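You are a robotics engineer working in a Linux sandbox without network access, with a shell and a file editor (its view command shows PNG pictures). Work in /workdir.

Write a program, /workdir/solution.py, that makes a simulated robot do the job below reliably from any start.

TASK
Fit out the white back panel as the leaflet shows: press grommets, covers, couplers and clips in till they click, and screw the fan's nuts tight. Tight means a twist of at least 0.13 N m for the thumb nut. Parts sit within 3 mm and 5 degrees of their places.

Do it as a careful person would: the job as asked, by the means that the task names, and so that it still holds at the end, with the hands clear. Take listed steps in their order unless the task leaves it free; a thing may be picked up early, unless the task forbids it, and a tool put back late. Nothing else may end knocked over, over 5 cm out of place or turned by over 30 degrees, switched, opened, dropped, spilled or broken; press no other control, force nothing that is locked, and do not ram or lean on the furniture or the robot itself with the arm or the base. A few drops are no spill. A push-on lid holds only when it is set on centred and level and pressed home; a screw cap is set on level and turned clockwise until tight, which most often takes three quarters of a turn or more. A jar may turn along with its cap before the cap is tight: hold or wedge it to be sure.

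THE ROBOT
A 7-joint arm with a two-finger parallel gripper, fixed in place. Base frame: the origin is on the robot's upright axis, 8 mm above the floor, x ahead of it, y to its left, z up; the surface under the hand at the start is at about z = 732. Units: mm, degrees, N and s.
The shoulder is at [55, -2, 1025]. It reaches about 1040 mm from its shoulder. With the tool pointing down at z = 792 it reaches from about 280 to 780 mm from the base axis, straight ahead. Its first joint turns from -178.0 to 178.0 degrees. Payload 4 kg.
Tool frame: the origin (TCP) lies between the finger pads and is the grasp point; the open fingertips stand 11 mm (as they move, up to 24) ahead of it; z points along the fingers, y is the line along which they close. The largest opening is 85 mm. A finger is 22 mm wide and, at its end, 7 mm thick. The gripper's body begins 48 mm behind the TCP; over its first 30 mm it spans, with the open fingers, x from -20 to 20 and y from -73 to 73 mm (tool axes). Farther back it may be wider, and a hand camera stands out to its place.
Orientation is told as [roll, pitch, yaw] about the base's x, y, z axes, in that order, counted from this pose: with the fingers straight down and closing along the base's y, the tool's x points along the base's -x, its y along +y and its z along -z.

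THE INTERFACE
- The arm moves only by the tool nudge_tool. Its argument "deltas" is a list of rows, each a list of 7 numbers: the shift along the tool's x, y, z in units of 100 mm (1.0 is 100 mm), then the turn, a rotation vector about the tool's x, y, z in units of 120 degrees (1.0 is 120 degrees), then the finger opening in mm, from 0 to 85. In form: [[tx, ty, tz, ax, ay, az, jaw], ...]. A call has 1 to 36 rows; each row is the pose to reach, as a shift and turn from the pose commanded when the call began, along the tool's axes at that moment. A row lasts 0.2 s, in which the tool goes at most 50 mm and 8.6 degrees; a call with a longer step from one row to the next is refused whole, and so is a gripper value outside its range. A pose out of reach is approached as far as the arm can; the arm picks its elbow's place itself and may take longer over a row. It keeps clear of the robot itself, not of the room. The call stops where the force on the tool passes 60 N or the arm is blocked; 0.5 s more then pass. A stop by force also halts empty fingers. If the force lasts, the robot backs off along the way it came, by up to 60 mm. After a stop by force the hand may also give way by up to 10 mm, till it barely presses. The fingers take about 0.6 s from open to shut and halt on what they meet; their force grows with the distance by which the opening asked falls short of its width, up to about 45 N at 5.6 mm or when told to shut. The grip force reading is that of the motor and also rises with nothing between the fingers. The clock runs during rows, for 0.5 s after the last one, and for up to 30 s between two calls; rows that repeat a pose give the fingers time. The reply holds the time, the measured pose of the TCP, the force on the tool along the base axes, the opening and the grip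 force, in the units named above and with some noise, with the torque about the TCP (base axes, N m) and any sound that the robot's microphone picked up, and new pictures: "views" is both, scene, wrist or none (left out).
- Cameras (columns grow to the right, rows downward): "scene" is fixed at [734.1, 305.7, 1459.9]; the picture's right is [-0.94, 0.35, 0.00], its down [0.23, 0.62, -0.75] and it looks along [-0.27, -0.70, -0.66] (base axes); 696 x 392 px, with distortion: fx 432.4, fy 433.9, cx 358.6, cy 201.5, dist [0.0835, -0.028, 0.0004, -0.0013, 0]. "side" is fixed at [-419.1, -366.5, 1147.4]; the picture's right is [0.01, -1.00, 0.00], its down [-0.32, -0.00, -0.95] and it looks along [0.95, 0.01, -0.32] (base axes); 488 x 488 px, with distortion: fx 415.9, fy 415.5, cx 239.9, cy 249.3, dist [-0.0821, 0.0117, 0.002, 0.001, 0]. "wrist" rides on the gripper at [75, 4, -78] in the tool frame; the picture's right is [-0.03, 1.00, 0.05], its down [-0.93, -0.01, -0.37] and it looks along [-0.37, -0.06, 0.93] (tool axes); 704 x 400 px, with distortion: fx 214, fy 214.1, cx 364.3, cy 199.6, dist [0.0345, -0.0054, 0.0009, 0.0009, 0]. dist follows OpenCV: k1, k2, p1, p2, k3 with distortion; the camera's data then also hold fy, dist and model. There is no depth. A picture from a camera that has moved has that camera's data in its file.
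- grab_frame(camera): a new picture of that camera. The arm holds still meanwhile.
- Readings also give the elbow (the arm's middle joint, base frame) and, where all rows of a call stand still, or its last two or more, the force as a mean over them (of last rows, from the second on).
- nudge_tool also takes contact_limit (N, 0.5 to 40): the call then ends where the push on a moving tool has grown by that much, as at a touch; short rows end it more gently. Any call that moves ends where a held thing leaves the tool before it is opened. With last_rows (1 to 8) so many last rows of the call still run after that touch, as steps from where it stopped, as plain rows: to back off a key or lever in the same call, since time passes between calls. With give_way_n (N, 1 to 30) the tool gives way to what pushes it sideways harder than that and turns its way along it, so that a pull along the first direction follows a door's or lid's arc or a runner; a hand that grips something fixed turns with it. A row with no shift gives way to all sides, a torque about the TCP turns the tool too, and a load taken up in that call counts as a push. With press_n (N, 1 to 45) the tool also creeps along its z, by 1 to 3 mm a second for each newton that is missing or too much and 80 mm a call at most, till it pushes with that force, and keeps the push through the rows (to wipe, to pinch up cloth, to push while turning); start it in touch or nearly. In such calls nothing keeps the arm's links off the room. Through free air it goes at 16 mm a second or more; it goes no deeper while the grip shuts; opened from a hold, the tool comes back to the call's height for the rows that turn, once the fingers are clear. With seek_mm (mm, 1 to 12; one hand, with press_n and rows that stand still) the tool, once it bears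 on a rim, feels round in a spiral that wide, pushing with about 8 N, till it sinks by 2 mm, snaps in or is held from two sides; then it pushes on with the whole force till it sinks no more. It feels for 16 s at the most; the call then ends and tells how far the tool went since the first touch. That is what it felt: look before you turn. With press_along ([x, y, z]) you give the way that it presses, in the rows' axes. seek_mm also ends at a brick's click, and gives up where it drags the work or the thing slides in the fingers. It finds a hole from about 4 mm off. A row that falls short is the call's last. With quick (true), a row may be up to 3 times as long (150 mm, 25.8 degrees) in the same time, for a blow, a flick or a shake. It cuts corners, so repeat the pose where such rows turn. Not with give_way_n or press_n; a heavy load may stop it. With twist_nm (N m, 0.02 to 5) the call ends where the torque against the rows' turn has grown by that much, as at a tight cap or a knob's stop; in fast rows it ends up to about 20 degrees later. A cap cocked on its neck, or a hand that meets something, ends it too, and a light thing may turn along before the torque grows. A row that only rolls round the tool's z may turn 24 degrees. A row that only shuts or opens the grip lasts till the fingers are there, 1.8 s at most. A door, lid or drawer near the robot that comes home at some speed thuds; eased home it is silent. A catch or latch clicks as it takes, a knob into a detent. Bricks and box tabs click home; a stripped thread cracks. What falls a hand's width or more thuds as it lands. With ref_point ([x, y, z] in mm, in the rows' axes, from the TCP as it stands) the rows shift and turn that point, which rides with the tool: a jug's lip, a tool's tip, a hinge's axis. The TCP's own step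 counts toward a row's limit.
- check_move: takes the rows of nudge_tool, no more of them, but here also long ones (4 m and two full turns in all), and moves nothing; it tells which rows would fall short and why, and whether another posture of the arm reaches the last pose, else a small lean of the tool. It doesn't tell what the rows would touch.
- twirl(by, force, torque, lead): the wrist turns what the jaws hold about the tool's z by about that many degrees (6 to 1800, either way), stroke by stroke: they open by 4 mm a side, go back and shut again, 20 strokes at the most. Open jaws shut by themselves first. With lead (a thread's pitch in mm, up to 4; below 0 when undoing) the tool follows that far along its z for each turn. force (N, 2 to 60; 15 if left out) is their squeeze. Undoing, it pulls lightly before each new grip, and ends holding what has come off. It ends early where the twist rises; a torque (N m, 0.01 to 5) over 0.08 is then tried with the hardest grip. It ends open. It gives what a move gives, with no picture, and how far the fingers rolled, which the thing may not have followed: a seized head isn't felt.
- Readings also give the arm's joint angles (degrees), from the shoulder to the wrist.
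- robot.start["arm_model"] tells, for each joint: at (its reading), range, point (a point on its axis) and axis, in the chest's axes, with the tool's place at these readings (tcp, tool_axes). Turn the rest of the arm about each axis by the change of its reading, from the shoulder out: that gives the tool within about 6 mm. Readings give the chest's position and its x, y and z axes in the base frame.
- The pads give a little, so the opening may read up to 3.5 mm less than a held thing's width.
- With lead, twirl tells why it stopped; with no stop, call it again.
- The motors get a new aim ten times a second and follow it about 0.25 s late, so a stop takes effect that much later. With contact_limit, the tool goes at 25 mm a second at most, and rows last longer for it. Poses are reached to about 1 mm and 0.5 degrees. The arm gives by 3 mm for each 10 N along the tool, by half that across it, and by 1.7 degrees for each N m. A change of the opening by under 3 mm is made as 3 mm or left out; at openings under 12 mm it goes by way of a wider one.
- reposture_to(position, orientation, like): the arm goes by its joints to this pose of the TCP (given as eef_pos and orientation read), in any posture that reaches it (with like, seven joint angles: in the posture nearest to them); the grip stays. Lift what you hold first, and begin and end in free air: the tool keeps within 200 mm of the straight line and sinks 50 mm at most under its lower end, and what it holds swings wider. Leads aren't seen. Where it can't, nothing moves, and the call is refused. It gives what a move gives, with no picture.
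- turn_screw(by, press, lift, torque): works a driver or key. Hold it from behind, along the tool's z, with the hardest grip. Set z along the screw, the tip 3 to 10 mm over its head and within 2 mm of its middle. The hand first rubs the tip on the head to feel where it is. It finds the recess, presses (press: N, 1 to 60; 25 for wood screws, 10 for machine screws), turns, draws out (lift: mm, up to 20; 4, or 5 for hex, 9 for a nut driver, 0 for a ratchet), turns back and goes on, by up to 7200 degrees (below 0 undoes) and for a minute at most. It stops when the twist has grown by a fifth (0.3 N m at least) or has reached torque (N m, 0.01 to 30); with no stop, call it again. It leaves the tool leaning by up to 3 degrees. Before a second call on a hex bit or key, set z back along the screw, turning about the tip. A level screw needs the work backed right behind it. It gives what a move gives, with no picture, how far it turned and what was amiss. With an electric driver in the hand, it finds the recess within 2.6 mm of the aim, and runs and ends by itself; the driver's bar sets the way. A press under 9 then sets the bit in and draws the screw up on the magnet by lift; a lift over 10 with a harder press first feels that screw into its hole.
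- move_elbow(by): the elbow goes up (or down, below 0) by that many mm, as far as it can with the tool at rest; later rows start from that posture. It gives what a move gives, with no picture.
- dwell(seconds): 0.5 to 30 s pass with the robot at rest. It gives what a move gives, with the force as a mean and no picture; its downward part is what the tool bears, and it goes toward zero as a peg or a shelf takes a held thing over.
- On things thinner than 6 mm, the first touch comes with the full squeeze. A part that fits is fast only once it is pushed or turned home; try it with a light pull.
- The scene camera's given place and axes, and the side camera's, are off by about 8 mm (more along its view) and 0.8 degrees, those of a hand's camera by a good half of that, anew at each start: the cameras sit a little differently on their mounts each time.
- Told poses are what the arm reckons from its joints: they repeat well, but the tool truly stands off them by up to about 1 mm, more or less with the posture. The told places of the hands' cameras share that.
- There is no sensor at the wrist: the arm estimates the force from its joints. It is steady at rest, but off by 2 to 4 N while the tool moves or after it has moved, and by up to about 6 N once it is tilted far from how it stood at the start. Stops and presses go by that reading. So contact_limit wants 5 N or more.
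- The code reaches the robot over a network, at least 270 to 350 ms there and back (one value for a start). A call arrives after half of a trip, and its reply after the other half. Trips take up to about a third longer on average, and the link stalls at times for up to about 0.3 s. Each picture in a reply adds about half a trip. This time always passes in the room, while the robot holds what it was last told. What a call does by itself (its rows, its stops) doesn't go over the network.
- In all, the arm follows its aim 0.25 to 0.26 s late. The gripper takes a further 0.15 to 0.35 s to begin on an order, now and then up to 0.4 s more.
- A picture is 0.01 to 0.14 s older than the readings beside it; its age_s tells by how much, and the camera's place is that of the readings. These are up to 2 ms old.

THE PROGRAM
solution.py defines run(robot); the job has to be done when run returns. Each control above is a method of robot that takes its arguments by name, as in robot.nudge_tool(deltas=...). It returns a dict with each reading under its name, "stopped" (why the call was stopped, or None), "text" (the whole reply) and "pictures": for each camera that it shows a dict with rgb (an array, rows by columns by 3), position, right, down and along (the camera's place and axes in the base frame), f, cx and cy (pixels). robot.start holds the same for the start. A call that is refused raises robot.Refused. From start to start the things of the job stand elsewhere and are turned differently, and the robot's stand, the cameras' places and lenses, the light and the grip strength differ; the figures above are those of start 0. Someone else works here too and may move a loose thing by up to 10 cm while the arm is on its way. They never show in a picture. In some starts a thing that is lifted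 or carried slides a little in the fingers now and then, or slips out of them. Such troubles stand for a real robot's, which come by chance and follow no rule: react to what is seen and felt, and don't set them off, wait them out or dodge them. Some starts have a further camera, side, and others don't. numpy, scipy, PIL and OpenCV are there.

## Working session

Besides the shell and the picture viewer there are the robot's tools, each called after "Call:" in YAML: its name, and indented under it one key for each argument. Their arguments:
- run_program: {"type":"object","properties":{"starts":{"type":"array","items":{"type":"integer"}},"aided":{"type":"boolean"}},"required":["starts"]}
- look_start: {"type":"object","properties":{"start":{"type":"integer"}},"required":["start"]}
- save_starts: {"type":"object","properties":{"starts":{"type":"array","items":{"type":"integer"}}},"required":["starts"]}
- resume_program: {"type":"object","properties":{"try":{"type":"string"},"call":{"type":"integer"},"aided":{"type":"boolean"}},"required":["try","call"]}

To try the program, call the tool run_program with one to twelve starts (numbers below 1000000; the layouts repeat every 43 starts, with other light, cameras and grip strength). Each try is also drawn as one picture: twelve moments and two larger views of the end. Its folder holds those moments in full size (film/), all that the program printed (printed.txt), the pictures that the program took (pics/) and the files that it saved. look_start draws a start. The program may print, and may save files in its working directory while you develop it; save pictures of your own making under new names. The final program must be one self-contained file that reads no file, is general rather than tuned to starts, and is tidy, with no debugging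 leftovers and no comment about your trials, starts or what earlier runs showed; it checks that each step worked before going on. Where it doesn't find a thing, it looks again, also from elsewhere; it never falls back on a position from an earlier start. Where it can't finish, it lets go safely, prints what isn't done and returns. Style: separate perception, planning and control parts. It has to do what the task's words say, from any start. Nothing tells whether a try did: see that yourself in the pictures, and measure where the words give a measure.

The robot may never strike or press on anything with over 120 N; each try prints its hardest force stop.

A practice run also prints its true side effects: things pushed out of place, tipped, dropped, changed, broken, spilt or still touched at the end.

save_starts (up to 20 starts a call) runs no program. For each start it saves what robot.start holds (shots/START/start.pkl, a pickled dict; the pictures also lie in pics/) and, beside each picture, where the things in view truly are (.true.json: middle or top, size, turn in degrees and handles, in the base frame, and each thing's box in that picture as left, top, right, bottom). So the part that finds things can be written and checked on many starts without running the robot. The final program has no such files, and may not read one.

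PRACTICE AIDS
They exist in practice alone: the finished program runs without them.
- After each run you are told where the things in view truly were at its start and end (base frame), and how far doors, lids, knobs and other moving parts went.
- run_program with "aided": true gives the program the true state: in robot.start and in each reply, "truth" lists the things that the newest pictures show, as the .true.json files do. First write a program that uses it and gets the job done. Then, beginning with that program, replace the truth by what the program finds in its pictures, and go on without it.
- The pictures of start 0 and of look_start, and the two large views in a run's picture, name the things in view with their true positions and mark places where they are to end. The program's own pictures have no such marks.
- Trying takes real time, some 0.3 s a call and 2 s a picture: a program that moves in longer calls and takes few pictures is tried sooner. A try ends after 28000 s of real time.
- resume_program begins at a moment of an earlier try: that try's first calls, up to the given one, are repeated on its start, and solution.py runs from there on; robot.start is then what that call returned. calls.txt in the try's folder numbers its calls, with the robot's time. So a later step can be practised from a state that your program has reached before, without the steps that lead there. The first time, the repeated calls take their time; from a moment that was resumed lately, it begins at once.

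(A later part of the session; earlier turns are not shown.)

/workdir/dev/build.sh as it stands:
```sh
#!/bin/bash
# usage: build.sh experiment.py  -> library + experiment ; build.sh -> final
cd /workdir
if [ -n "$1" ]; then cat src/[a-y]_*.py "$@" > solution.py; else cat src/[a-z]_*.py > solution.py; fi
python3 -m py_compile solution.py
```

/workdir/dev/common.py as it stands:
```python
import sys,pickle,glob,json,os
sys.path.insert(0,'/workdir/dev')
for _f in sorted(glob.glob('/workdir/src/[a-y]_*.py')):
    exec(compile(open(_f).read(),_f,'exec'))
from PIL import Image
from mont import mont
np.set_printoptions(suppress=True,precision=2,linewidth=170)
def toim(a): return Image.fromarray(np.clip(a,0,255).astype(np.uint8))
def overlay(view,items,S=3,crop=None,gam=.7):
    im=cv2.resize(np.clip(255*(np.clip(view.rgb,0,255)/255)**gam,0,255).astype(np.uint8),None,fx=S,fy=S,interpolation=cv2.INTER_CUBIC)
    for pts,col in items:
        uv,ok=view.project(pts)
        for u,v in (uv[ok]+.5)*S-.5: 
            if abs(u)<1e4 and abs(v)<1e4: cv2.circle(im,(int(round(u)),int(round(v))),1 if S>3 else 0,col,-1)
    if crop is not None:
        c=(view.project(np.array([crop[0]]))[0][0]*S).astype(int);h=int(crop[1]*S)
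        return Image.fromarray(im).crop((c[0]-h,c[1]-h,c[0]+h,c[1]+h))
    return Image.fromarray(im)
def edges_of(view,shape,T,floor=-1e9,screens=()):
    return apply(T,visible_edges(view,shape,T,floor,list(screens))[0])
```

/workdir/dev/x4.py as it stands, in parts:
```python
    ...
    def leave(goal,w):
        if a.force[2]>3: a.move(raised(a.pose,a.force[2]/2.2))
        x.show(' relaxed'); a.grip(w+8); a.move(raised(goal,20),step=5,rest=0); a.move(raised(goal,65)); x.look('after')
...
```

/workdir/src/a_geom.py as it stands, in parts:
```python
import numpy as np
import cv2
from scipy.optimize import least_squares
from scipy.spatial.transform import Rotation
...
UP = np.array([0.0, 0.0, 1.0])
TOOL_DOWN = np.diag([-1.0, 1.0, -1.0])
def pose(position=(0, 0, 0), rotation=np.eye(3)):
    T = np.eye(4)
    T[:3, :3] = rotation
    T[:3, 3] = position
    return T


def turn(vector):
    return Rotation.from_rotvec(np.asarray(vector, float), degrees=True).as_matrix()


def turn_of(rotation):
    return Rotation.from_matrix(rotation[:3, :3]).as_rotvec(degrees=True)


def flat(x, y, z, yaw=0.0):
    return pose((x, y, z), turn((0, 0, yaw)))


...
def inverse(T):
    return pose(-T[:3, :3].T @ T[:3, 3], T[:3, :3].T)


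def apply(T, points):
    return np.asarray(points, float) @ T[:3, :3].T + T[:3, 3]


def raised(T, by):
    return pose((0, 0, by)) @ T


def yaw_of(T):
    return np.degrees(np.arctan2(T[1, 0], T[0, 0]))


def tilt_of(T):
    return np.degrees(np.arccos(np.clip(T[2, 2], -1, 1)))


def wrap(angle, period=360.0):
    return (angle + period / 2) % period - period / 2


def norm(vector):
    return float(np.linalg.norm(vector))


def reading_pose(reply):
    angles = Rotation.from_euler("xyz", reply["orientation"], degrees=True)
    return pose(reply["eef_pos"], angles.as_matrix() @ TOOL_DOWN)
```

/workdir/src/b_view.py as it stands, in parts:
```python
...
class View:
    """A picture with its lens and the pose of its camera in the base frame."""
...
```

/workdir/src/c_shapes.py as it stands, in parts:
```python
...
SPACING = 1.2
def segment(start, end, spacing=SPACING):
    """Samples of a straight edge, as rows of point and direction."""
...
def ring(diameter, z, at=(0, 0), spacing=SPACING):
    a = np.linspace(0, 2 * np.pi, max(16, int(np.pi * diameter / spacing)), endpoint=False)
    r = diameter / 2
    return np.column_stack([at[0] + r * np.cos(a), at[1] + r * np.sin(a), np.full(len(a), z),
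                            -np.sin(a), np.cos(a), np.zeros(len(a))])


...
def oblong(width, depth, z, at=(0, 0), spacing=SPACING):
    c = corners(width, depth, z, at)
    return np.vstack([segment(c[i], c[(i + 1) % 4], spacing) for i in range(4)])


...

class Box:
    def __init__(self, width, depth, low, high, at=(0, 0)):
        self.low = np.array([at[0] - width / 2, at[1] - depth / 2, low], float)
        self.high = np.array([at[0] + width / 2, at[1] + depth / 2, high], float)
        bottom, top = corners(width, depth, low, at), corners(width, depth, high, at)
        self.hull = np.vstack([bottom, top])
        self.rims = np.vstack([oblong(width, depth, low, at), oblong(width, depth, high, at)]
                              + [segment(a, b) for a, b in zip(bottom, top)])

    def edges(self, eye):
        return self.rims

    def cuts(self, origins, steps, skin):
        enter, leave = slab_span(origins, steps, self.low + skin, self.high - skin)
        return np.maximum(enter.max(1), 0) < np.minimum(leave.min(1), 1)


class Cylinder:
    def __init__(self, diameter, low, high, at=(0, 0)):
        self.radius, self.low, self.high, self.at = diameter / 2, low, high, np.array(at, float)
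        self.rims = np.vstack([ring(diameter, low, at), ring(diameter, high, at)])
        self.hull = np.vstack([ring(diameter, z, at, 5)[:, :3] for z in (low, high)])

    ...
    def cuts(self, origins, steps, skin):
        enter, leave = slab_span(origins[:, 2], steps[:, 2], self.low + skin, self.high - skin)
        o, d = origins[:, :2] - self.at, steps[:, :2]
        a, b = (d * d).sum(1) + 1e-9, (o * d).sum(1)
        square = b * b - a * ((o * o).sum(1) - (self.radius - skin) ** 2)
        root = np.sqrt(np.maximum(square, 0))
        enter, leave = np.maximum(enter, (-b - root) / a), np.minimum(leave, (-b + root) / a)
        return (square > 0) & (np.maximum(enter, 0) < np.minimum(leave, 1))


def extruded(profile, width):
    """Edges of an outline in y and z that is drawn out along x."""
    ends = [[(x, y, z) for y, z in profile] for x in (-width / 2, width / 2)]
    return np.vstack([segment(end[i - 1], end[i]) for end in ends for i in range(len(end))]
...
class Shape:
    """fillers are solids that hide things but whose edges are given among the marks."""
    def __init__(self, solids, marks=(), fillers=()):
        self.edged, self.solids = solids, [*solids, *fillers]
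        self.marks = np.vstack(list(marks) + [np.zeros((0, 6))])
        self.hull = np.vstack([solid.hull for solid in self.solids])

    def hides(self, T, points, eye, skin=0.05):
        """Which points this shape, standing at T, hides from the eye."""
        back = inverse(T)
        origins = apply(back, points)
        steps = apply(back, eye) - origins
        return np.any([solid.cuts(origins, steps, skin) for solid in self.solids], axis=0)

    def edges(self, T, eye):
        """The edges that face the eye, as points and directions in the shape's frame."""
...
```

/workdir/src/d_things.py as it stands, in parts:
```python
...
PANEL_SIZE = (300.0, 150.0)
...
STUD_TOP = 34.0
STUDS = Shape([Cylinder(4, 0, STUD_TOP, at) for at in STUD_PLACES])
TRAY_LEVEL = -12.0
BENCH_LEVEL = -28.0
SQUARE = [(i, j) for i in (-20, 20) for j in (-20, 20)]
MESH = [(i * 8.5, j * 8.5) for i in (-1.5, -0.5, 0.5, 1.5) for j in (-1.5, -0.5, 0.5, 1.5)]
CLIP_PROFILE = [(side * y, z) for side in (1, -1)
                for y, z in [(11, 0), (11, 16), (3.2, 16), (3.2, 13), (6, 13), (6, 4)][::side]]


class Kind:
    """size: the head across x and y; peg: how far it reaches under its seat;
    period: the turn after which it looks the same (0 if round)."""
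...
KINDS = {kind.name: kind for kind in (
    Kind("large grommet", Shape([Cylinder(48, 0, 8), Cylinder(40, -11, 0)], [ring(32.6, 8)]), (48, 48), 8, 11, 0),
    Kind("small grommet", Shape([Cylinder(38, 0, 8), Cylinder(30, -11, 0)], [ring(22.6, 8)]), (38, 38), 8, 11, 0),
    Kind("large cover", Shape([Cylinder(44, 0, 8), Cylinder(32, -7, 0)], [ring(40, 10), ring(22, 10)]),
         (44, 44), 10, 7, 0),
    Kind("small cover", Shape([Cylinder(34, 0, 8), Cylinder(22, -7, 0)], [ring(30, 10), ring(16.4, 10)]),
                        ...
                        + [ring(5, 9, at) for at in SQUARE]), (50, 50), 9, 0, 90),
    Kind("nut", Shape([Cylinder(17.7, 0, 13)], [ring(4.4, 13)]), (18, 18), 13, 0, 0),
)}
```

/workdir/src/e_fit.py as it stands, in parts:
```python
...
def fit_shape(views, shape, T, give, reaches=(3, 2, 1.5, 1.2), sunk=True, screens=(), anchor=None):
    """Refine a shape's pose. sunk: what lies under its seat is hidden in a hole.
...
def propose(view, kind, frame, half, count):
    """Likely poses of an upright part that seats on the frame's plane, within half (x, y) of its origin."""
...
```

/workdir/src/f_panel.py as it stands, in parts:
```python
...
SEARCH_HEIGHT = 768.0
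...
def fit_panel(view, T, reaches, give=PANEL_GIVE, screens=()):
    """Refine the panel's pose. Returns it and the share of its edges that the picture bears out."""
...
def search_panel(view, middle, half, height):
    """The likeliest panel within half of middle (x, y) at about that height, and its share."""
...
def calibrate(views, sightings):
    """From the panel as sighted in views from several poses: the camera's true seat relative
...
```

View /workdir/dev/a.png

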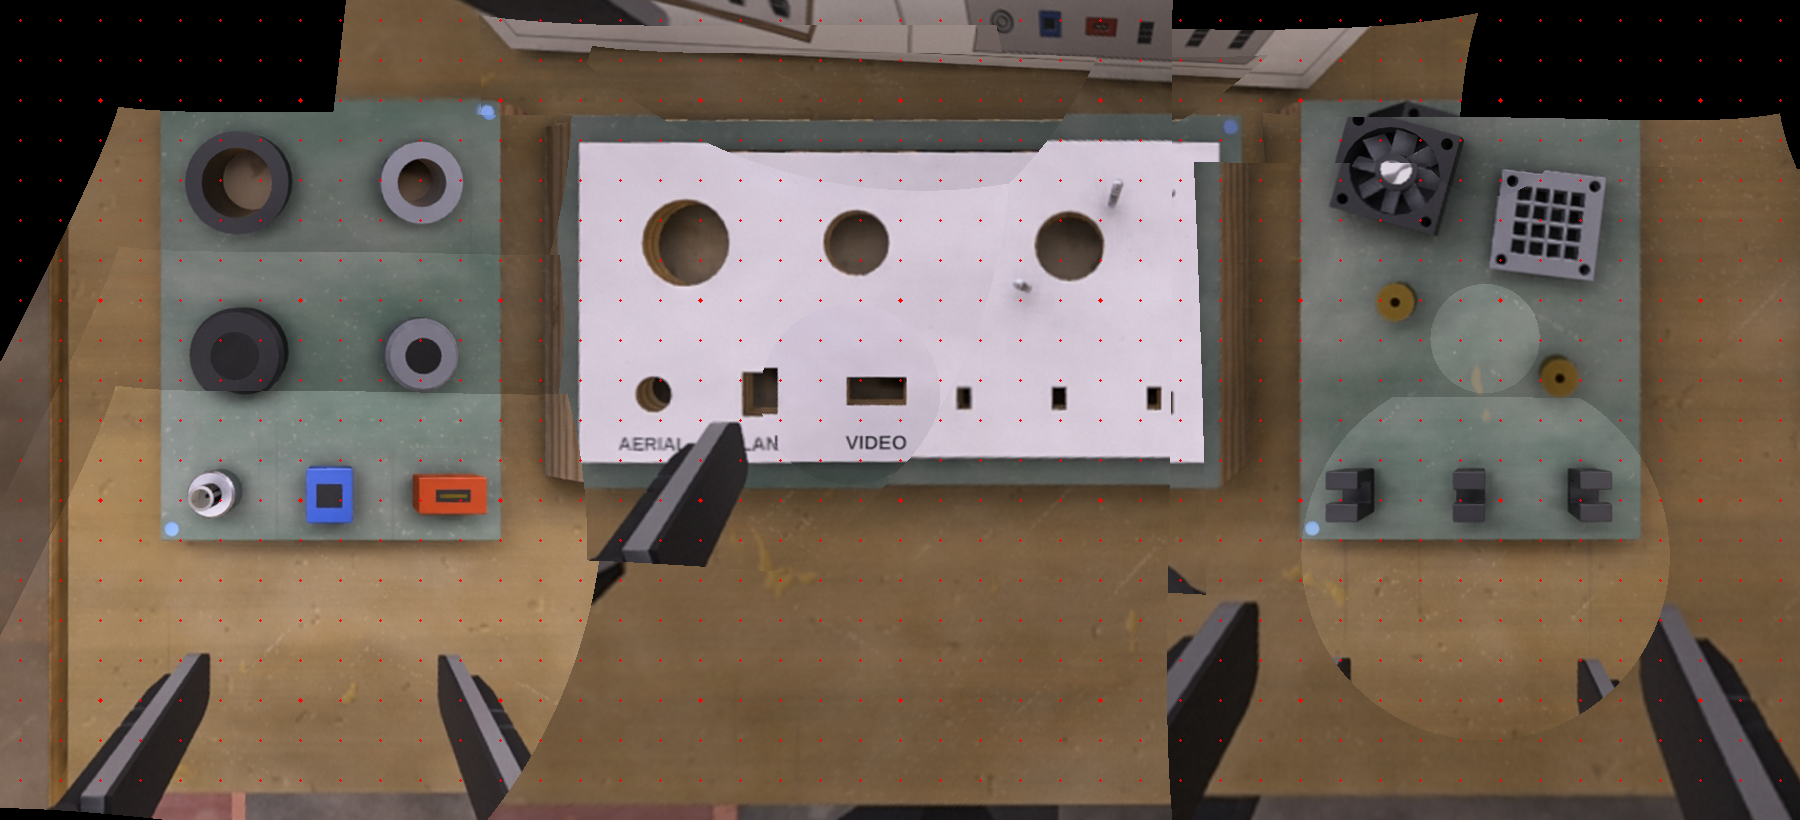

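```bash
cd /workdir
python3 - <<'E'
p='/workdir/src/c_shapes.py';s=open(p).read()
s=s.replace('''        self.rims = np.vstack([oblong(width, depth, low, at), oblong(width, depth, high, at)]
                              + [segment(a, b) for a, b in zip(bottom, top)])
''','''        self.rims = np.vstack([oblong(width, depth, low, at, spacing), oblong(width, depth, high, at, spacing)]
                              + [segment(a, b, spacing) for a, b in zip(bottom, top)])
''').replace("def __init__(self, width, depth, low, high, at=(0, 0)):","def __init__(self, width, depth, low, high, at=(0, 0), spacing=SPACING):")
s=s.replace('''        return np.maximum(enter.max(1), 0) < np.minimum(leave.min(1), 1)
''','''        return np.maximum(enter.max(1), 0) < np.minimum(leave.min(1), 1)

    def distance(self, points):
        return outside(np.maximum(self.low - points, points - self.high))
''')
s=s.replace('''        return (square > 0) & (np.maximum(enter, 0) < np.minimum(leave, 1))
''','''        return (square > 0) & (np.maximum(enter, 0) < np.minimum(leave, 1))

    def distance(self, points):
        radial = np.hypot(*(points[:, :2] - self.at).T) - self.radius
        return outside(np.column_stack([radial, np.maximum(self.low - points[:, 2], points[:, 2] - self.high)]))
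''')
s=s.replace('''class Box:''','''def outside(excess):
    """Signed distance from how far points lie beyond a solid along each of its measures."""
    return np.linalg.norm(np.maximum(excess, 0), axis=1) + np.minimum(excess.max(1), 0)


class Box:''')
s=s.replace("def __init__(self, diameter, low, high, at=(0, 0)):","def __init__(self, diameter, low, high, at=(0, 0), spacing=SPACING):").replace("np.vstack([ring(diameter, low, at), ring(diameter, high, at)])","np.vstack([ring(diameter, z, at, spacing) for z in (low, high)])")
s=s.replace('''for solid in self.solids])

    def hides''','''for solid in self.solids])
        self.skin = np.vstack([self.hull] + [solid.rims[::2, :3] for solid in self.solids])
        self.middle = (self.hull.min(0) + self.hull.max(0)) / 2
        self.radius = np.linalg.norm(self.hull - self.middle, axis=1).max()

    def distance(self, T, points):
        local = apply(inverse(T), points)
        return np.min([solid.distance(local) for solid in self.solids], axis=0)

    def hides''')
s+='''
def clearance(shape, T, obstacles, enough=15.0):
    """The least distance from a shape at T to the obstacles (shape, pose), counted up to enough."""
    least = enough
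    skin, middle = apply(T, shape.skin), apply(T, shape.middle)[None]
    for other, place in obstacles:
        if other.distance(place, middle)[0] < shape.radius + least:
            least = min(least, other.distance(place, skin).min(), shape.distance(T, apply(place, other.hull)).min())
    return float(least)

'''
open(p,'w').write(s)
p='/workdir/src/a_geom.py';s=open(p).read()
s=s.replace("import numpy as np\nimport cv2\n","from functools import lru_cache\n\nimport cv2\nimport numpy as np\n")
open(p,'w').write(s)
p='/workdir/src/d_things.py';s=open(p).read()
s=s.replace('Shape([Cylinder(17.7, 0, 13)], [ring(4.4, 13)])','Shape([Cylinder(17.7, 4, 13), Cylinder(12, 0, 4)], [ring(4.4, 13)])')
s=s.replace('''BENCH_LEVEL = -28.0
''','''BENCH_LEVEL = -28.0
TRAY_PLACES = ((-285, -10), (285, -10))
TRAY_SIZE = (170.0, 220.0)
TRAY = Shape([Box(*TRAY_SIZE, BENCH_LEVEL - TRAY_LEVEL, 0, spacing=4)])
CRADLE = Shape([Box(*PANEL_SIZE, -6, 0, spacing=4), Box(324, 174, BENCH_LEVEL, -6, spacing=4)])
BENCH = Shape([Box(3000, 3000, BENCH_LEVEL - 100, BENCH_LEVEL, spacing=1000)])
LEAFLET_SLOPE = 63.0
LEAFLET_ZONE = Shape([Box(900, 300, -100, 0, (0, 150), spacing=1000)])
''')
s+='''# The leaflet's steps in their order: part, kind, and its place on the panel.
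STEPS = (
    ("large grommet", "large grommet", (-100, 28, 0)), ("small grommet", "small grommet", (-20, 28, 0)),
    ("large cover", "large cover", (-100, 28, 8)), ("small cover", "small cover", (-20, 28, 8)),
    ("aerial coupler", "aerial coupler", (-115, -43, 0)), ("network coupler", "network coupler", (-65, -43, 0)),
    ("video coupler", "video coupler", (-12, -43, 0)),
    ("clip 1", "clip", (35, -47, 0)), ("clip 2", "clip", (80, -47, 0)), ("clip 3", "clip", (125, -47, 0)),
    ("fan", "fan", (85, 25, 0)), ("guard", "guard", (85, 25, 15)),
    ("nut 1", "nut", (65, 5, 24)), ("nut 2", "nut", (105, 45, 24)),
)

'''
open(p,'w').write(s)
E
cat > src/g_hand.py <<'E'

# ======================================================================================
# The hand's own shape, and the scene as it is known
# ======================================================================================


def tip_reach(gap):
    """How far the fingertips stand ahead of the TCP at this opening."""
    return np.sqrt(57.15 ** 2 - (gap / 2 - 4.9) ** 2) - 32.7


@lru_cache(maxsize=None)
def fingers(gap):
    tip = tip_reach(gap)
    return Shape([Box(width, thick, tip - far, tip - near, (0, side * (gap / 2 + out + thick / 2)), spacing)
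                  for width, thick, out, near, far, spacing in ((22, 7, 0, 0, 38, 1.2), (18, 7, 7, 8, 38, 2),
                                                                (38, 34, 0, 38, 72, 4))
                  for side in (-1, 1)])


@lru_cache(maxsize=None)
def housing(eye):
    """The gripper's body, the wrist and the hand camera, whose lens is at eye in the tool frame."""
    return Shape([Box(40, 146, -110, -48, spacing=5), Cylinder(92, -200, -85, spacing=5),
                  Cylinder(100, -330, -200, spacing=5), Box(60, 90, -230, -170, (60, 0), spacing=5),
                  Box(56, 50, eye[2] - 45, eye[2] + 10, (eye[0], eye[1]), spacing=4)])


class Part:
    def __init__(self, name, kind, place):
        self.name, self.kind, self.place = name, KINDS[kind], place
        self.pose = None
        self.done = False


class Scene:
    def __init__(self, panel):
        self.panel = panel
        self.trays = [panel @ flat(*at, TRAY_LEVEL) for at in TRAY_PLACES]
        self.leaflet = (LEAFLET_ZONE, panel @ pose((0, 102, BENCH_LEVEL), turn((LEAFLET_SLOPE, 0, 0))))
        self.parts = [Part(*step) for step in STEPS]

    def boards(self):
        return [(BENCH, self.panel), (CRADLE, self.panel)] + [(TRAY, tray) for tray in self.trays]

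    def others(self, part=None):
        """The studs and all known parts but this one."""
        return [(STUDS, self.panel)] + [(other.kind.shape, other.pose) for other in self.parts
                                        if other is not part and other.pose is not None]

    def obstacles(self, part=None):
        return self.boards() + [self.leaflet] + self.others(part)

    def goal(self, part):
        return self.panel @ flat(*part.place)

    def ground(self, position):
        """The height of the board or bench under a position."""
        column = np.array([(*position[:2], self.panel[2, 3] + z) for z in np.arange(-0.25, -40, -0.5)])
        solid = np.any([shape.distance(T, column) < 0 for shape, T in self.boards()], axis=0)
        return column[solid.argmax(), 2] + 0.25

E
cat > src/h_locate.py <<'E'

# ======================================================================================
# Perception 5: finding parts
# ======================================================================================

SURE = 0.6


def upright_give(kind, height=1.0):
    return (5, 5, height, 0, 0, 8 if kind.period else 0)


def find_upright(views, kind, frame, half, screens, sunk=True):
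    """Distinct upright parts that seat on the frame's plane, as (share, pose), best first."""
    fits = [fit_shape(views, kind.shape, guess, upright_give(kind), sunk=sunk, screens=screens)[::-1]
            for view in views for guess in propose(view, kind, frame, half, 6)]
    found = []
    for share, T in sorted(fits, key=lambda fit: -fit[0]):
        if share > SURE and all(norm(T[:3, 3] - other[:3, 3]) > min(kind.size) for _, other in found):
            found.append((share, T))
    return found


def find_in_hand(view, kind, tool, hold):
    """Where a part sits in the fingers, in the tool frame, and the share of it that is seen.
    One picture hardly tells the distance; that is settled by taking a slide to go downward."""
    expected = tool @ hold
    axes = pose(expected[:3, 3], tool[:3, :3])
    local = inverse(axes) @ expected
    fits = []
    for slide in (0, 2, 4, 6.5, 9):
        start = raised(expected, -slide)
        T, share = fit_shape([view], kind.shape, start, (4, 4, 4, 3, 3, 2 if kind.period else 0), sunk=False)
        fits.append((share - 0.004 * slide, T))
    share, T = max(fits, key=lambda fit: fit[0])
    ray = T[:3, 3] + T[:3, 2] * kind.top - view.pose[:3, 3]
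    ray /= norm(ray)
    weights = np.array([1 / 0.4, 1 / 0.4, 1 / 4.0])
    along = -np.dot(weights * (T[:3, 3] - expected[:3, 3]), weights * ray) / np.dot(weights * ray, weights * ray)
    return inverse(tool) @ pose(along * ray) @ T, share

E
cat > src/k_plan.py <<'E'

# ======================================================================================
# Planning: holds, stances and ways
# ======================================================================================

SHOULDER = np.array([60.0, 0.0, 1025.0])
WRIST_BEHIND_TCP = 309.5
EASY_REACH = 714.0
PLAY = 9.0


def attitude(yaw, lean=0.0):
    """The tool pointing down, its camera toward yaw + 180, leant about the closing line
    so that the fingers point toward the camera's side."""
    return turn((0, 0, yaw)) @ TOOL_DOWN @ turn((0, lean, 0))


def bearing(position):
    return np.degrees(np.arctan2(position[1] - SHOULDER[1], position[0] - SHOULDER[0]))


def yaw_and_lean(T):
    """The tool's yaw, counted so that the last joint stays within its range, and its lean."""
    middle = bearing(T[:3, 3]) + 180
    yaw = middle + wrap(np.degrees(np.arctan2(-T[0, 1], T[1, 1])) - middle)
    return yaw, turn_of(attitude(yaw).T @ T[:3, :3])[1]


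def wrist_roll(T):
    return yaw_and_lean(T)[0] - bearing(T[:3, 3]) - 180


def reachable(T):
    wrist = T[:3, 3] - WRIST_BEHIND_TCP * T[:3, 2]
    return norm(wrist - SHOULDER) < EASY_REACH and abs(wrist_roll(T)) < 155


def line(start, goal, step, swing=7.5):
    """Poses from start (left out) to goal, at most step mm and swing degrees apart."""
    angles = np.array([yaw_and_lean(T) for T in (start, goal)])
    rests = np.array([turn_of(attitude(*a).T @ T[:3, :3]) for a, T in zip(angles, (start, goal))])
    shift = goal[:3, 3] - start[:3, 3]
    count = int(np.ceil(max(norm(shift) / step, norm(angles[1] - angles[0]) / swing, 1)))
    return [pose(start[:3, 3] + u * shift, attitude(*((1 - u, u) @ angles)) @ turn((1 - u, u) @ rests))
            for u in np.arange(1, count + 1) / count]


class Hold:
    """A way to have a part in the fingers: its pose in the tool frame and its width there."""

    def __init__(self, in_tool, width, cost=0.0):
        self.in_tool, self.width, self.cost = in_tool, width, cost

    def tool(self, part_pose):
        return part_pose @ inverse(self.in_tool)


def symmetries(kind):
    return [flat(0, 0, 0, yaw) for yaw in np.arange(0, 360, kind.period or 15)]


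def upright_holds(kind):
    """Holds on the head of an upright part, the plainest first."""
    over_seat = 4.0 if kind.name in ("fan", "nut") else 1.5
    for lean in (0, 7, -7, 13, -13, 19, -19, 26, 33):
        for across in (0, 1) if kind.period == 180 else (0,):
            rotation = attitude(90 - 90 * across, lean)
            width = kind.size[across]
            aside = -np.sign(lean) * min(abs(lean) / 2.5, 5.0) * (kind.period == 0)
            tip = rotation[:, 0] * -aside
            tip[2] = over_seat + 11 * abs(np.sin(np.radians(lean)))
            tool = pose(tip - tip_reach(width) * rotation[:, 2], rotation)
            yield Hold(inverse(tool), width, abs(lean) / 3 + 0.5 * across)


class Planner:
    def __init__(self, scene, eye):
        self.scene = scene
        self.eye = eye
        self.housing = housing(tuple(np.round(eye)))

    def room(self, tool, gap, obstacles):
        """The hand's clearance; its housing, known less well, has to keep 4 mm more."""
        return min(clearance(fingers(round(gap)), tool, obstacles), clearance(self.housing, tool, obstacles) - 4)

    def stance_cost(self, tool, width, obstacles):
        """How awkward it is to open or shut the fingers there; inf if it can't be done."""
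        if not (reachable(tool) and reachable(raised(tool, 45))):
            return np.inf
        if min(self.room(tool, gap, obstacles) for gap in (width, width + PLAY)) < 0.3:
            return np.inf
        near = self.room(raised(tool, 4), width + PLAY, obstacles)
        return (wrist_roll(tool) / 110) ** 2 + 1.5 * max(0.0, 4.5 - near)

    def transfer(self, part):
        """The best hold for an upright part, the part's pose in it and the one in which it is to end."""
        kind, obstacles, goal = part.kind, self.scene.obstacles(part), self.scene.goal(part)
        start = part.pose @ flat(0, 0, 0, -wrap(yaw_of(part.pose) - yaw_of(goal), kind.period or 360) * (kind.period == 0))
        best = (np.inf, None)
        for hold in upright_holds(kind):
            if hold.cost > best[0]:
                continue
            ends = [[(self.stance_cost(hold.tool(T @ S), hold.width, obstacles), T @ S) for S in symmetries(kind)]
                    for T in (start, goal)]
            for pick_cost, pick in ends[0]:
                for put_cost, put in ends[1]:
                    swing = abs(wrap(yaw_of(put) - yaw_of(pick)))
                    cost = hold.cost + pick_cost + put_cost + swing / 200 + 20 * (kind.period > 0 and swing > 46)
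                    if cost < best[0]:
                        best = (cost, (hold, pick, put))
        return best[1]

    def way(self, start, goal, gap, part=None, hold=None):
        """Waypoints up, across and down that keep the hand, and the part in its hold, clear of things."""
        obstacles = self.scene.obstacles(part if hold else None)
        lowest = max(start[2, 3], goal[2, 3])
        for height in lowest + np.r_[0:60:3, 60:200:10]:
            ends = [raised(T, height - T[2, 3]) for T in (start, goal)]
            steps = [ends[0]] + line(*ends, 8, 10)
            if all(self.room(T, gap, obstacles) > 6
                   and (hold is None or clearance(part.kind.shape, T @ hold.in_tool, obstacles) > 5) for T in steps):
                break
        return ends + [goal]

    def vantage(self, point, height, yaw):
        """A tool pose that puts the hand camera that high over a point."""
        for lean in range(0, 45, 4):
            rotation = attitude(yaw, lean)
            tool = pose(point + height * UP - rotation @ self.eye, rotation)
            if reachable(tool):
                break
        return tool

E
cat > src/m_arm.py <<'E'

# ======================================================================================
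# Control 1: the arm
# ======================================================================================


class Arm:
    def __init__(self, robot):
        self.robot = robot
        self.jaw = 85.0
        self.snaps = 0
        self.seat = np.eye(4)
        self.note(robot.start)

    def note(self, reply):
        self.reply = reply
        self.pose = reading_pose(reply)
        self.gap = reply["finger_gap"]
        self.force = np.array(reply.get("mean force", reply["wrist_force"]), float)
        self.snaps += any(word in str(reply.get("heard", "")) for word in ("snap", "click"))
        return reply

    def look(self):
        view = View(self.robot.grab_frame(camera="wrist")["pictures"]["wrist"])
        view.pose = view.told @ self.seat
        view.screens = [(fingers(round(self.gap)), self.pose)]
        return view

    def run(self, poses, **options):
        """Go through the poses, one a row. The rows count from the pose as it reads now."""
        back = inverse(self.pose)
        rows = [[*map(float, (back @ T)[:3, 3] / 100), *map(float, turn_of(back @ T) / 120), float(self.jaw)]
                for T in poses]
        return self.note(self.robot.nudge_tool(deltas=rows, views="none", **options))

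    def move(self, *goals, step=35.0, rest=2, **options):
        """Go through the goals along straight lines. Returns False if something stopped the arm."""
        poses = []
        for goal in goals:
            poses += line(poses[-1] if poses else self.pose, goal, step)
        poses += [poses[-1]] * rest
        while poses:
            count = min(len(poses), 36)
            while abs(yaw_and_lean(poses[count - 1])[0] - yaw_and_lean(self.pose)[0]) > 160:
                count -= 1
            if self.run(poses[:count], **options)["stopped"]:
                return False
            poses = poses[count:]
        return True

    def trim(self, goal, within=0.22):
        """Come to the goal exactly. Each pass comes in the same way, so the joints' drag repeats."""
        aside = turn((0, 0, bearing(goal[:3, 3]))) @ (0, 1.5, 0) + 4 * UP
        for _ in range(4):
            self.run([pose(aside) @ goal] * 2 + [pose(aside / 2) @ goal] + [goal] * 2)
            if norm(self.pose[:2, 3] - goal[:2, 3]) < within:
                break

    def touch(self, goal, limit=5.0):
        """Go slowly to the goal. Returns True if the tool met something on the way."""
        return not self.move(goal, step=1.5, rest=1, contact_limit=limit)

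    def press(self, force, rows=8, **options):
        """Push straight down with that force."""
        down = [float(x) for x in self.pose[:3, :3].T @ -UP]
        self.run([self.pose] * rows, press_n=float(force), press_along=down, **options)

    def ease(self):
        """Take a push off, so that the tool stays where it is when the fingers open."""
        for _ in range(3):
            if self.force[2] > 4:
                self.press(1.0)

    def grip(self, jaw):
        self.jaw = float(np.clip(jaw, 0, 85))
        self.run([self.pose] * 3)

    def straighten(self):
        """Bring the elbow back up where it has drifted aside."""
        if abs(self.reply["joint angles"][2]) > 20:
            self.note(self.robot.move_elbow(by=200))

E
cat > src/p_job.py <<'E'

# ======================================================================================
# Control 2: the job
# ======================================================================================

NUT_TORQUE = 0.2
NUT_PITCH = 0.7
NUT_BORE = 6.4
SNAP_ZONE = 2.6


class Setback(Exception):
    """A step did not work as meant; the part has to be looked at anew."""


class Fitter:
    def __init__(self, robot):
        self.robot = robot
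        self.arm = Arm(robot)
        self.eye = (inverse(self.arm.pose) @ View(robot.start["pictures"]["wrist"]).told)[:3, 3]
        self.scene = self.plan = None

    # ---- getting to know the bench ----

    def sight_panel(self):
        fits = [search_panel(View(picture), (200, -100), 700, SEARCH_HEIGHT)
                for picture in self.robot.start["pictures"].values()]
        T, share = max(fits, key=lambda fit: fit[1])
        return flat(*T[:3, 3], yaw_of(T))

    def measure_panel(self, panel):
        def over(y, z, yaw, lean):
            return pose(apply(panel, (0, y, z)), attitude(yaw_of(panel) + 270 + yaw, lean))

        self.arm.move(over(-30, 170, -90, 0))
        T, share = search_panel(self.arm.look(), panel[:2, 3], 60, panel[2, 3])
        panel = flat(*T[:3, 3], yaw_of(T))
        views, sightings = [], []
        for stance in ((0, 90, -90, 0), (-20, 90, 0, -18), (-40, 90, 0, 25), (-10, 90, 0, 0), (0, 90, 90, 0)):
            self.arm.move(over(*stance))
            view = self.arm.look()
            T, share = fit_panel(view, panel, (20, 14, 9, 5, 3, 2, 1.5))
            if share > 0.8:
                views.append(view)
                sightings.append(T)
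        self.arm.seat, T, misfit = calibrate(views, sightings)
        self.eye = (inverse(self.arm.pose) @ view.told @ self.arm.seat)[:3, 3]
        log("calib", len(views), self.arm.seat[:3, 3], turn_of(self.arm.seat), T[:3, 3], turn_of(T), misfit, view.focal)
        self.scene = Scene(flat(*T[:3, 3], yaw_of(T)))
        self.plan = Planner(self.scene, self.eye)

    def survey(self):
        scene = self.scene
        for index in (1, 0):
            tray = scene.trays[index]
            views = []
            for y in (65, -25):
                self.travel(self.plan.vantage(apply(tray, (0, y, 0)), 175, yaw_of(tray) + 270))
                views.append(self.arm.look())
            for kind in KINDS.values():
                waiting = [part for part in scene.parts if part.kind is kind and part.pose is None]
                if waiting:
                    found = find_upright(views, kind, tray, np.array(TRAY_SIZE) / 2, [])
                    for part, (share, T) in zip(waiting, found):
                        part.pose = T
                    log("survey", index, kind.name, [(round(s, 2), self.local(T)) for s, T in found])

    def local(self, T):
        D = inverse(self.scene.panel) @ T
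        return [round(float(x), 1) for x in (*D[:3, 3], yaw_of(D), tilt_of(D))]

    # ---- moving about ----

    def travel(self, goal, part=None, hold=None):
        way = self.plan.way(self.arm.pose, goal, self.arm.gap if hold else max(self.arm.gap, self.arm.jaw), part, hold)
        if not self.arm.move(*way, step=15 if hold else 35):
            raise Setback("the arm was stopped on its way: " + self.arm.reply["stopped"])

    def check_hold(self, hold):
        if self.arm.gap < hold.width - 3:
            raise Setback("it is not in the fingers")

    # ---- taking a part ----

    def pick(self, part, hold, at):
        arm, kind = self.arm, part.kind
        hover = raised(hold.tool(at), kind.top + 14)
        arm.jaw = min(85, hold.width + 30)
        self.travel(pose(hover[:3, :3] @ (-60, 0, 0) * (1, 1, 0) + 12 * UP) @ hover
                    if abs(wrist_roll(hover)) < 60 else raised(hover, 12))
        views = [arm.look()]
        self.travel(hover)
        views.append(arm.look())
        screens = self.scene.others(part)
        at, share = fit_shape(views, kind.shape, at, upright_give(kind), screens=screens)
        log("pick", part.name, self.local(at), round(share, 2), "roll %.0f lean %.0f" % (wrist_roll(hover), yaw_and_lean(hover)[1]), arm.reply["joint angles"])
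        if fit_shape(views[-1:], kind.shape, at, upright_give(kind), screens=screens)[1] < SURE - 0.1:
            raise Setback("it is no longer where it was")
        part.pose = at
        tool = hold.tool(at)
        arm.grip(hold.width + PLAY)
        arm.trim(raised(tool, kind.top + 2))
        if arm.touch(tool, 8):
            raise Setback("the fingers met something")
        arm.grip(0)
        if abs(arm.gap - hold.width) > 2.5:
            raise Setback("the fingers did not shut on it")
        in_tool = inverse(arm.pose) @ at
        log("  shut", arm.gap, in_tool[:3, 3] - hold.in_tool[:3, 3])
        in_tool[1, 3] = 0
        hold = Hold(in_tool, arm.gap)
        arm.move(raised(arm.pose, kind.peg + 3), step=3, rest=0)
        self.check_hold(hold)
        return hold

    # ---- putting a part in ----

    def entry(self, part):
        """How high over its place a part is when it first meets its hole or stud."""
        return part.kind.peg or STUD_TOP - part.place[2]

    def line_up(self, part, hold, put):
        """Look at the part and the panel in one picture. Returns the hold and goal as they are seen."""
        view = self.arm.look()
        in_tool, share = find_in_hand(view, part.kind, self.arm.pose, hold.in_tool)
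        log("  inhand", round(share, 2), in_tool[:3, 3] - hold.in_tool[:3, 3], turn_of(in_tool[:3, :3] @ hold.in_tool[:3, :3].T))
        if share > SURE - 0.15:
            slide = norm(in_tool[:3, 3] - hold.in_tool[:3, 3])
            tipped = norm(turn_of(in_tool[:3, :3] @ hold.in_tool[:3, :3].T))
            hold = Hold(pose(in_tool[:3, 3], (in_tool if tipped > 2.5 else hold.in_tool)[:3, :3]), hold.width)
        screens = self.scene.others(part)[1:] + [(part.kind.shape, self.arm.pose @ hold.in_tool)]
        panel, share = fit_panel(view, self.scene.panel, (4, 2, 1.5), (3, 3, 1, 0.2, 0.2, 1), screens)
        seen = panel @ inverse(self.scene.panel) @ put
        log("  panel", round(share, 2), (inverse(put) @ seen)[:3, 3], turn_of(inverse(put) @ seen))
        if share > 0.7:
            put = flat(*seen[:3, 3], yaw_of(seen))
        return hold, put

    def lower(self, part, hold, put):
        """Lower the part into its hole or over its studs, as far as it goes without force."""
        arm, entry = self.arm, self.entry(part)
        rest = SNAP_ZONE if part.kind.peg else entry - NUT_BORE + 1.2 if part.kind.name == "nut" else 1.5
        self.travel(raised(hold.tool(put), entry + 8), part, hold)
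        for attempt in range(3):
            self.check_hold(hold)
            hold, seen = self.line_up(part, hold, put)
            tool = hold.tool(seen)
            arm.trim(raised(tool, entry + 2.5))
            log("  trim", arm.pose[:3, 3] - raised(tool, entry + 2.5)[:3, 3])
            for _ in range(3):
                arm.touch(raised(tool, -1))
                self.check_hold(hold)
                log("  touch h=%.1f" % (arm.pose[2, 3] - tool[2, 3]), arm.pose[:2, 3] - tool[:2, 3], arm.force)
                if arm.pose[2, 3] - tool[2, 3] < rest:
                    return hold, tool
                before = arm.pose[2, 3]
                arm.press(9, rows=3, seek_mm=2.5)
                log("  seek h=%.1f" % (arm.pose[2, 3] - tool[2, 3]), arm.pose[:2, 3] - tool[:2, 3], arm.force)
                arm.ease()
                if arm.pose[2, 3] - tool[2, 3] < rest:
                    return hold, tool
                if before - arm.pose[2, 3] < 1.5:
                    break
                tool = pose((*(arm.pose[:2, 3] - tool[:2, 3]), 0)) @ tool
            arm.move(raised(arm.pose, tool[2, 3] + entry + 8 - arm.pose[2, 3]), step=4)
        raise Setback("it does not go in")

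    def push_home(self, snaps):
        """Push until a snap is heard. Returns whether one was."""
        for force in (20, 32, 45):
            if self.arm.snaps == snaps:
                self.arm.press(force, rows=10)
                log("  press", force, self.arm.force, self.arm.reply.get("heard"), self.arm.reply["stopped"])
        self.arm.ease()
        return self.arm.snaps > snaps

    def let_go(self, part, hold):
        self.arm.ease()
        part.pose = self.arm.pose @ hold.in_tool
        self.arm.grip(hold.width + PLAY)
        self.arm.move(raised(self.arm.pose, part.kind.top + 14), step=6)

    def tighten(self, part, tool):
        arm = self.arm
        arm.press(5, rows=5)
        for _ in range(6):
            reply = arm.note(self.robot.twirl(by=1800, force=15, torque=NUT_TORQUE, lead=NUT_PITCH))
            log("  twirl h=%.1f" % (arm.pose[2, 3] - tool[2, 3]), {k: reply.get(k) for k in ("stopped", "fingers rolled", "strokes", "heard", "torque", "joint angles")})
            if reply["stopped"]:
                break
        arm.jaw = arm.gap
        return bool(reply["stopped"])

    def fit(self, part):
        arm = self.arm
        plan = self.plan.transfer(part)
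        if plan is None:
            raise Setback("no hold on it can be reached")
        hold, at, put = plan
        hold = self.pick(part, hold, at)
        snaps = arm.snaps
        hold, tool = self.lower(part, hold, put)
        if part.kind.name == "nut":
            part.done = self.tighten(part, tool)
            arm.move(raised(arm.pose, 25), step=6)
        else:
            part.done = self.push_home(snaps) if part.kind.peg else True
            self.let_go(part, hold)
        part.pose = put
        T, share = fit_shape([arm.look()], part.kind.shape, put, (0.01, 0.01, 3, 0, 0, 0), screens=[])
        log("  done", part.done, self.local(T), round(share, 2))
        arm.straighten()

    def work(self):
        self.measure_panel(self.sight_panel())
        self.survey()
        for part in self.scene.parts:
            if part.pose is None:
                continue
            try:
                self.fit(part)
            except Setback as setback:
                log("SETBACK", part.name, setback, self.local(self.arm.pose), self.arm.gap, self.arm.reply["text"].split("\n")[-1])
                self.dev_lost(part)
        self.arm.move(raised(self.arm.pose, 120))
        log("END", [part.name for part in self.scene.parts if not part.done])

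E
cat > dev/xdev.py <<'E'
import pickle
np.set_printoptions(suppress=True,precision=2,linewidth=200)
def log(*a): print('[%d]'%len(Rec.calls),*[('%.2f'%x if isinstance(x,float) else x) for x in a])
class Rec:
    calls=[]
    def __init__(s,robot): s.robot=robot; s.start=robot.start; s.Refused=robot.Refused
    def __getattr__(s,name):
        def call(**k):
            try: r=getattr(s.robot,name)(**k)
            except s.Refused as e:
                Rec.calls.append((name,k,str(e))); log('REFUSED',name,str(e)); raise
            Rec.calls.append((name,k,dict(r)))
            if r.get('heard') and r['heard']!='snap': log('HEARD',r['heard'])
            return r
        return call
def recorded(robot,job):
    try: job(Rec(robot))
    finally: pickle.dump((dict(robot.start),Rec.calls),open('rec.pkl','wb'))
E
cat > dev/x5.py <<'E'
def dev_lost(self,part):
    a=self.arm; spot=a.pose[:3,3].copy(); spot[2]=self.scene.panel[2,3]-12
    a.ease(); a.grip(85 if a.gap<3 else a.gap+8); a.move(raised(a.pose,50)); a.jaw=85; part.pose=None
    for dx,dy in ((0,30),(60,-20),(-60,-20)):
        self.travel(self.plan.vantage(spot+self.scene.panel[:3,:3]@(dx,dy,0),170,yaw_of(self.scene.panel)+270)); a.look()
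    for t in Rec.calls[-1][2].get('truth',[]):
        if t['name'].split()[-1]==part.kind.name.split()[-1]: log('   truth',t['name'],apply(inverse(self.scene.panel),t['centre']),t['yaw'],t['tilt'])
Fitter.dev_lost=dev_lost
def run(robot): recorded(robot,lambda r:Fitter(r).work())
E
cat > dev/t9.py <<'E'
from common import *
import time
sc=Scene(flat(560,-250,768,-121))
pl=Planner(sc,np.array([80,0,-78.]))
for p,(x,y,a) in zip(sc.parts,[(-328,60,0),(-242,60,0),(-328,-25,0),(-242,-25,0),(-340,-95,0),(-285,-95,0),(-229,-95,0),(230,-95,0),(285,-95,0),(340,-95,0),(269,64,5),(341,51,7),(248,-48,0),(294,-12,0)]):
    p.pose=sc.panel@flat(x,y,-12,a)
for p in sc.parts:
    t=time.time();h,a,b=pl.transfer(p);t1=time.time();A,B=h.tool(a),h.tool(b)
    w=pl.way(raised(A,p.kind.peg+3),raised(B,(p.kind.peg or 34-p.place[2])+8),h.width,p,h)
    print(p.name,h.width,np.round([wrist_roll(A),wrist_roll(B),yaw_and_lean(A)[1],yaw_of(b)-yaw_of(a),w[0][2,3]-B[2,3]]),h.in_tool[:3,3],'%.1f %.1f'%(t1-t,time.time()-t1))
    p.pose=b
E
python3 dev/t9.py; dev/build.sh dev/xdev.py dev/x5.py
```

```text
large grommet 48 [14. 31.  7.  0. 19.] [-3.1   0.   23.64] 0.4 0.1
small grommet 38 [ 35.  24.   0. -30.  25.] [ 0.    0.   24.18] 0.2 0.2
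large cover 44 [-5. 16.  0.  0. 15.] [ 0.    0.   23.33] 0.3 0.1
small cover 34 [-13.   9.   0.   0.  21.] [ 0.    0.   24.65] 0.2 0.2
aerial coupler 22 [-10.  13.   0.   0.  19.] [ 0.    0.   25.62] 0.2 0.1
network coupler 21 [-35. -12.   0.   0.  34.] [ 0.    0.   25.67] 0.0 0.3
video coupler 31 [-30.  -6.   0.   0.  28.] [ 0.    0.   24.96] 0.0 0.2
clip 1 14 [22. -1.  0.  0. 18.] [ 0.    0.   25.91] 0.0 0.1
clip 2 14 [28.  4.  0.  0. 18.] [ 0.    0.   25.91] 0.0 0.1
clip 3 14 [33.  9.  0.  0. 18.] [ 0.    0.   25.91] 0.0 0.1
fan 50 [-65. -86.   0.  -5.  42.] [ 0.   0.  24.8] 0.0 0.1
guard 50 [-57. -86.   0.  -7.  27.] [ 0.   0.  22.3] 0.0 0.1
nut 1 18 [  7. -13.   0.   0.  18.] [ 0.   0.  28.3] 0.3 0.1
nut 2 18 [10. -9.  0.  0. 18.] [ 0.   0.  28.3] 0.2 0.1
```

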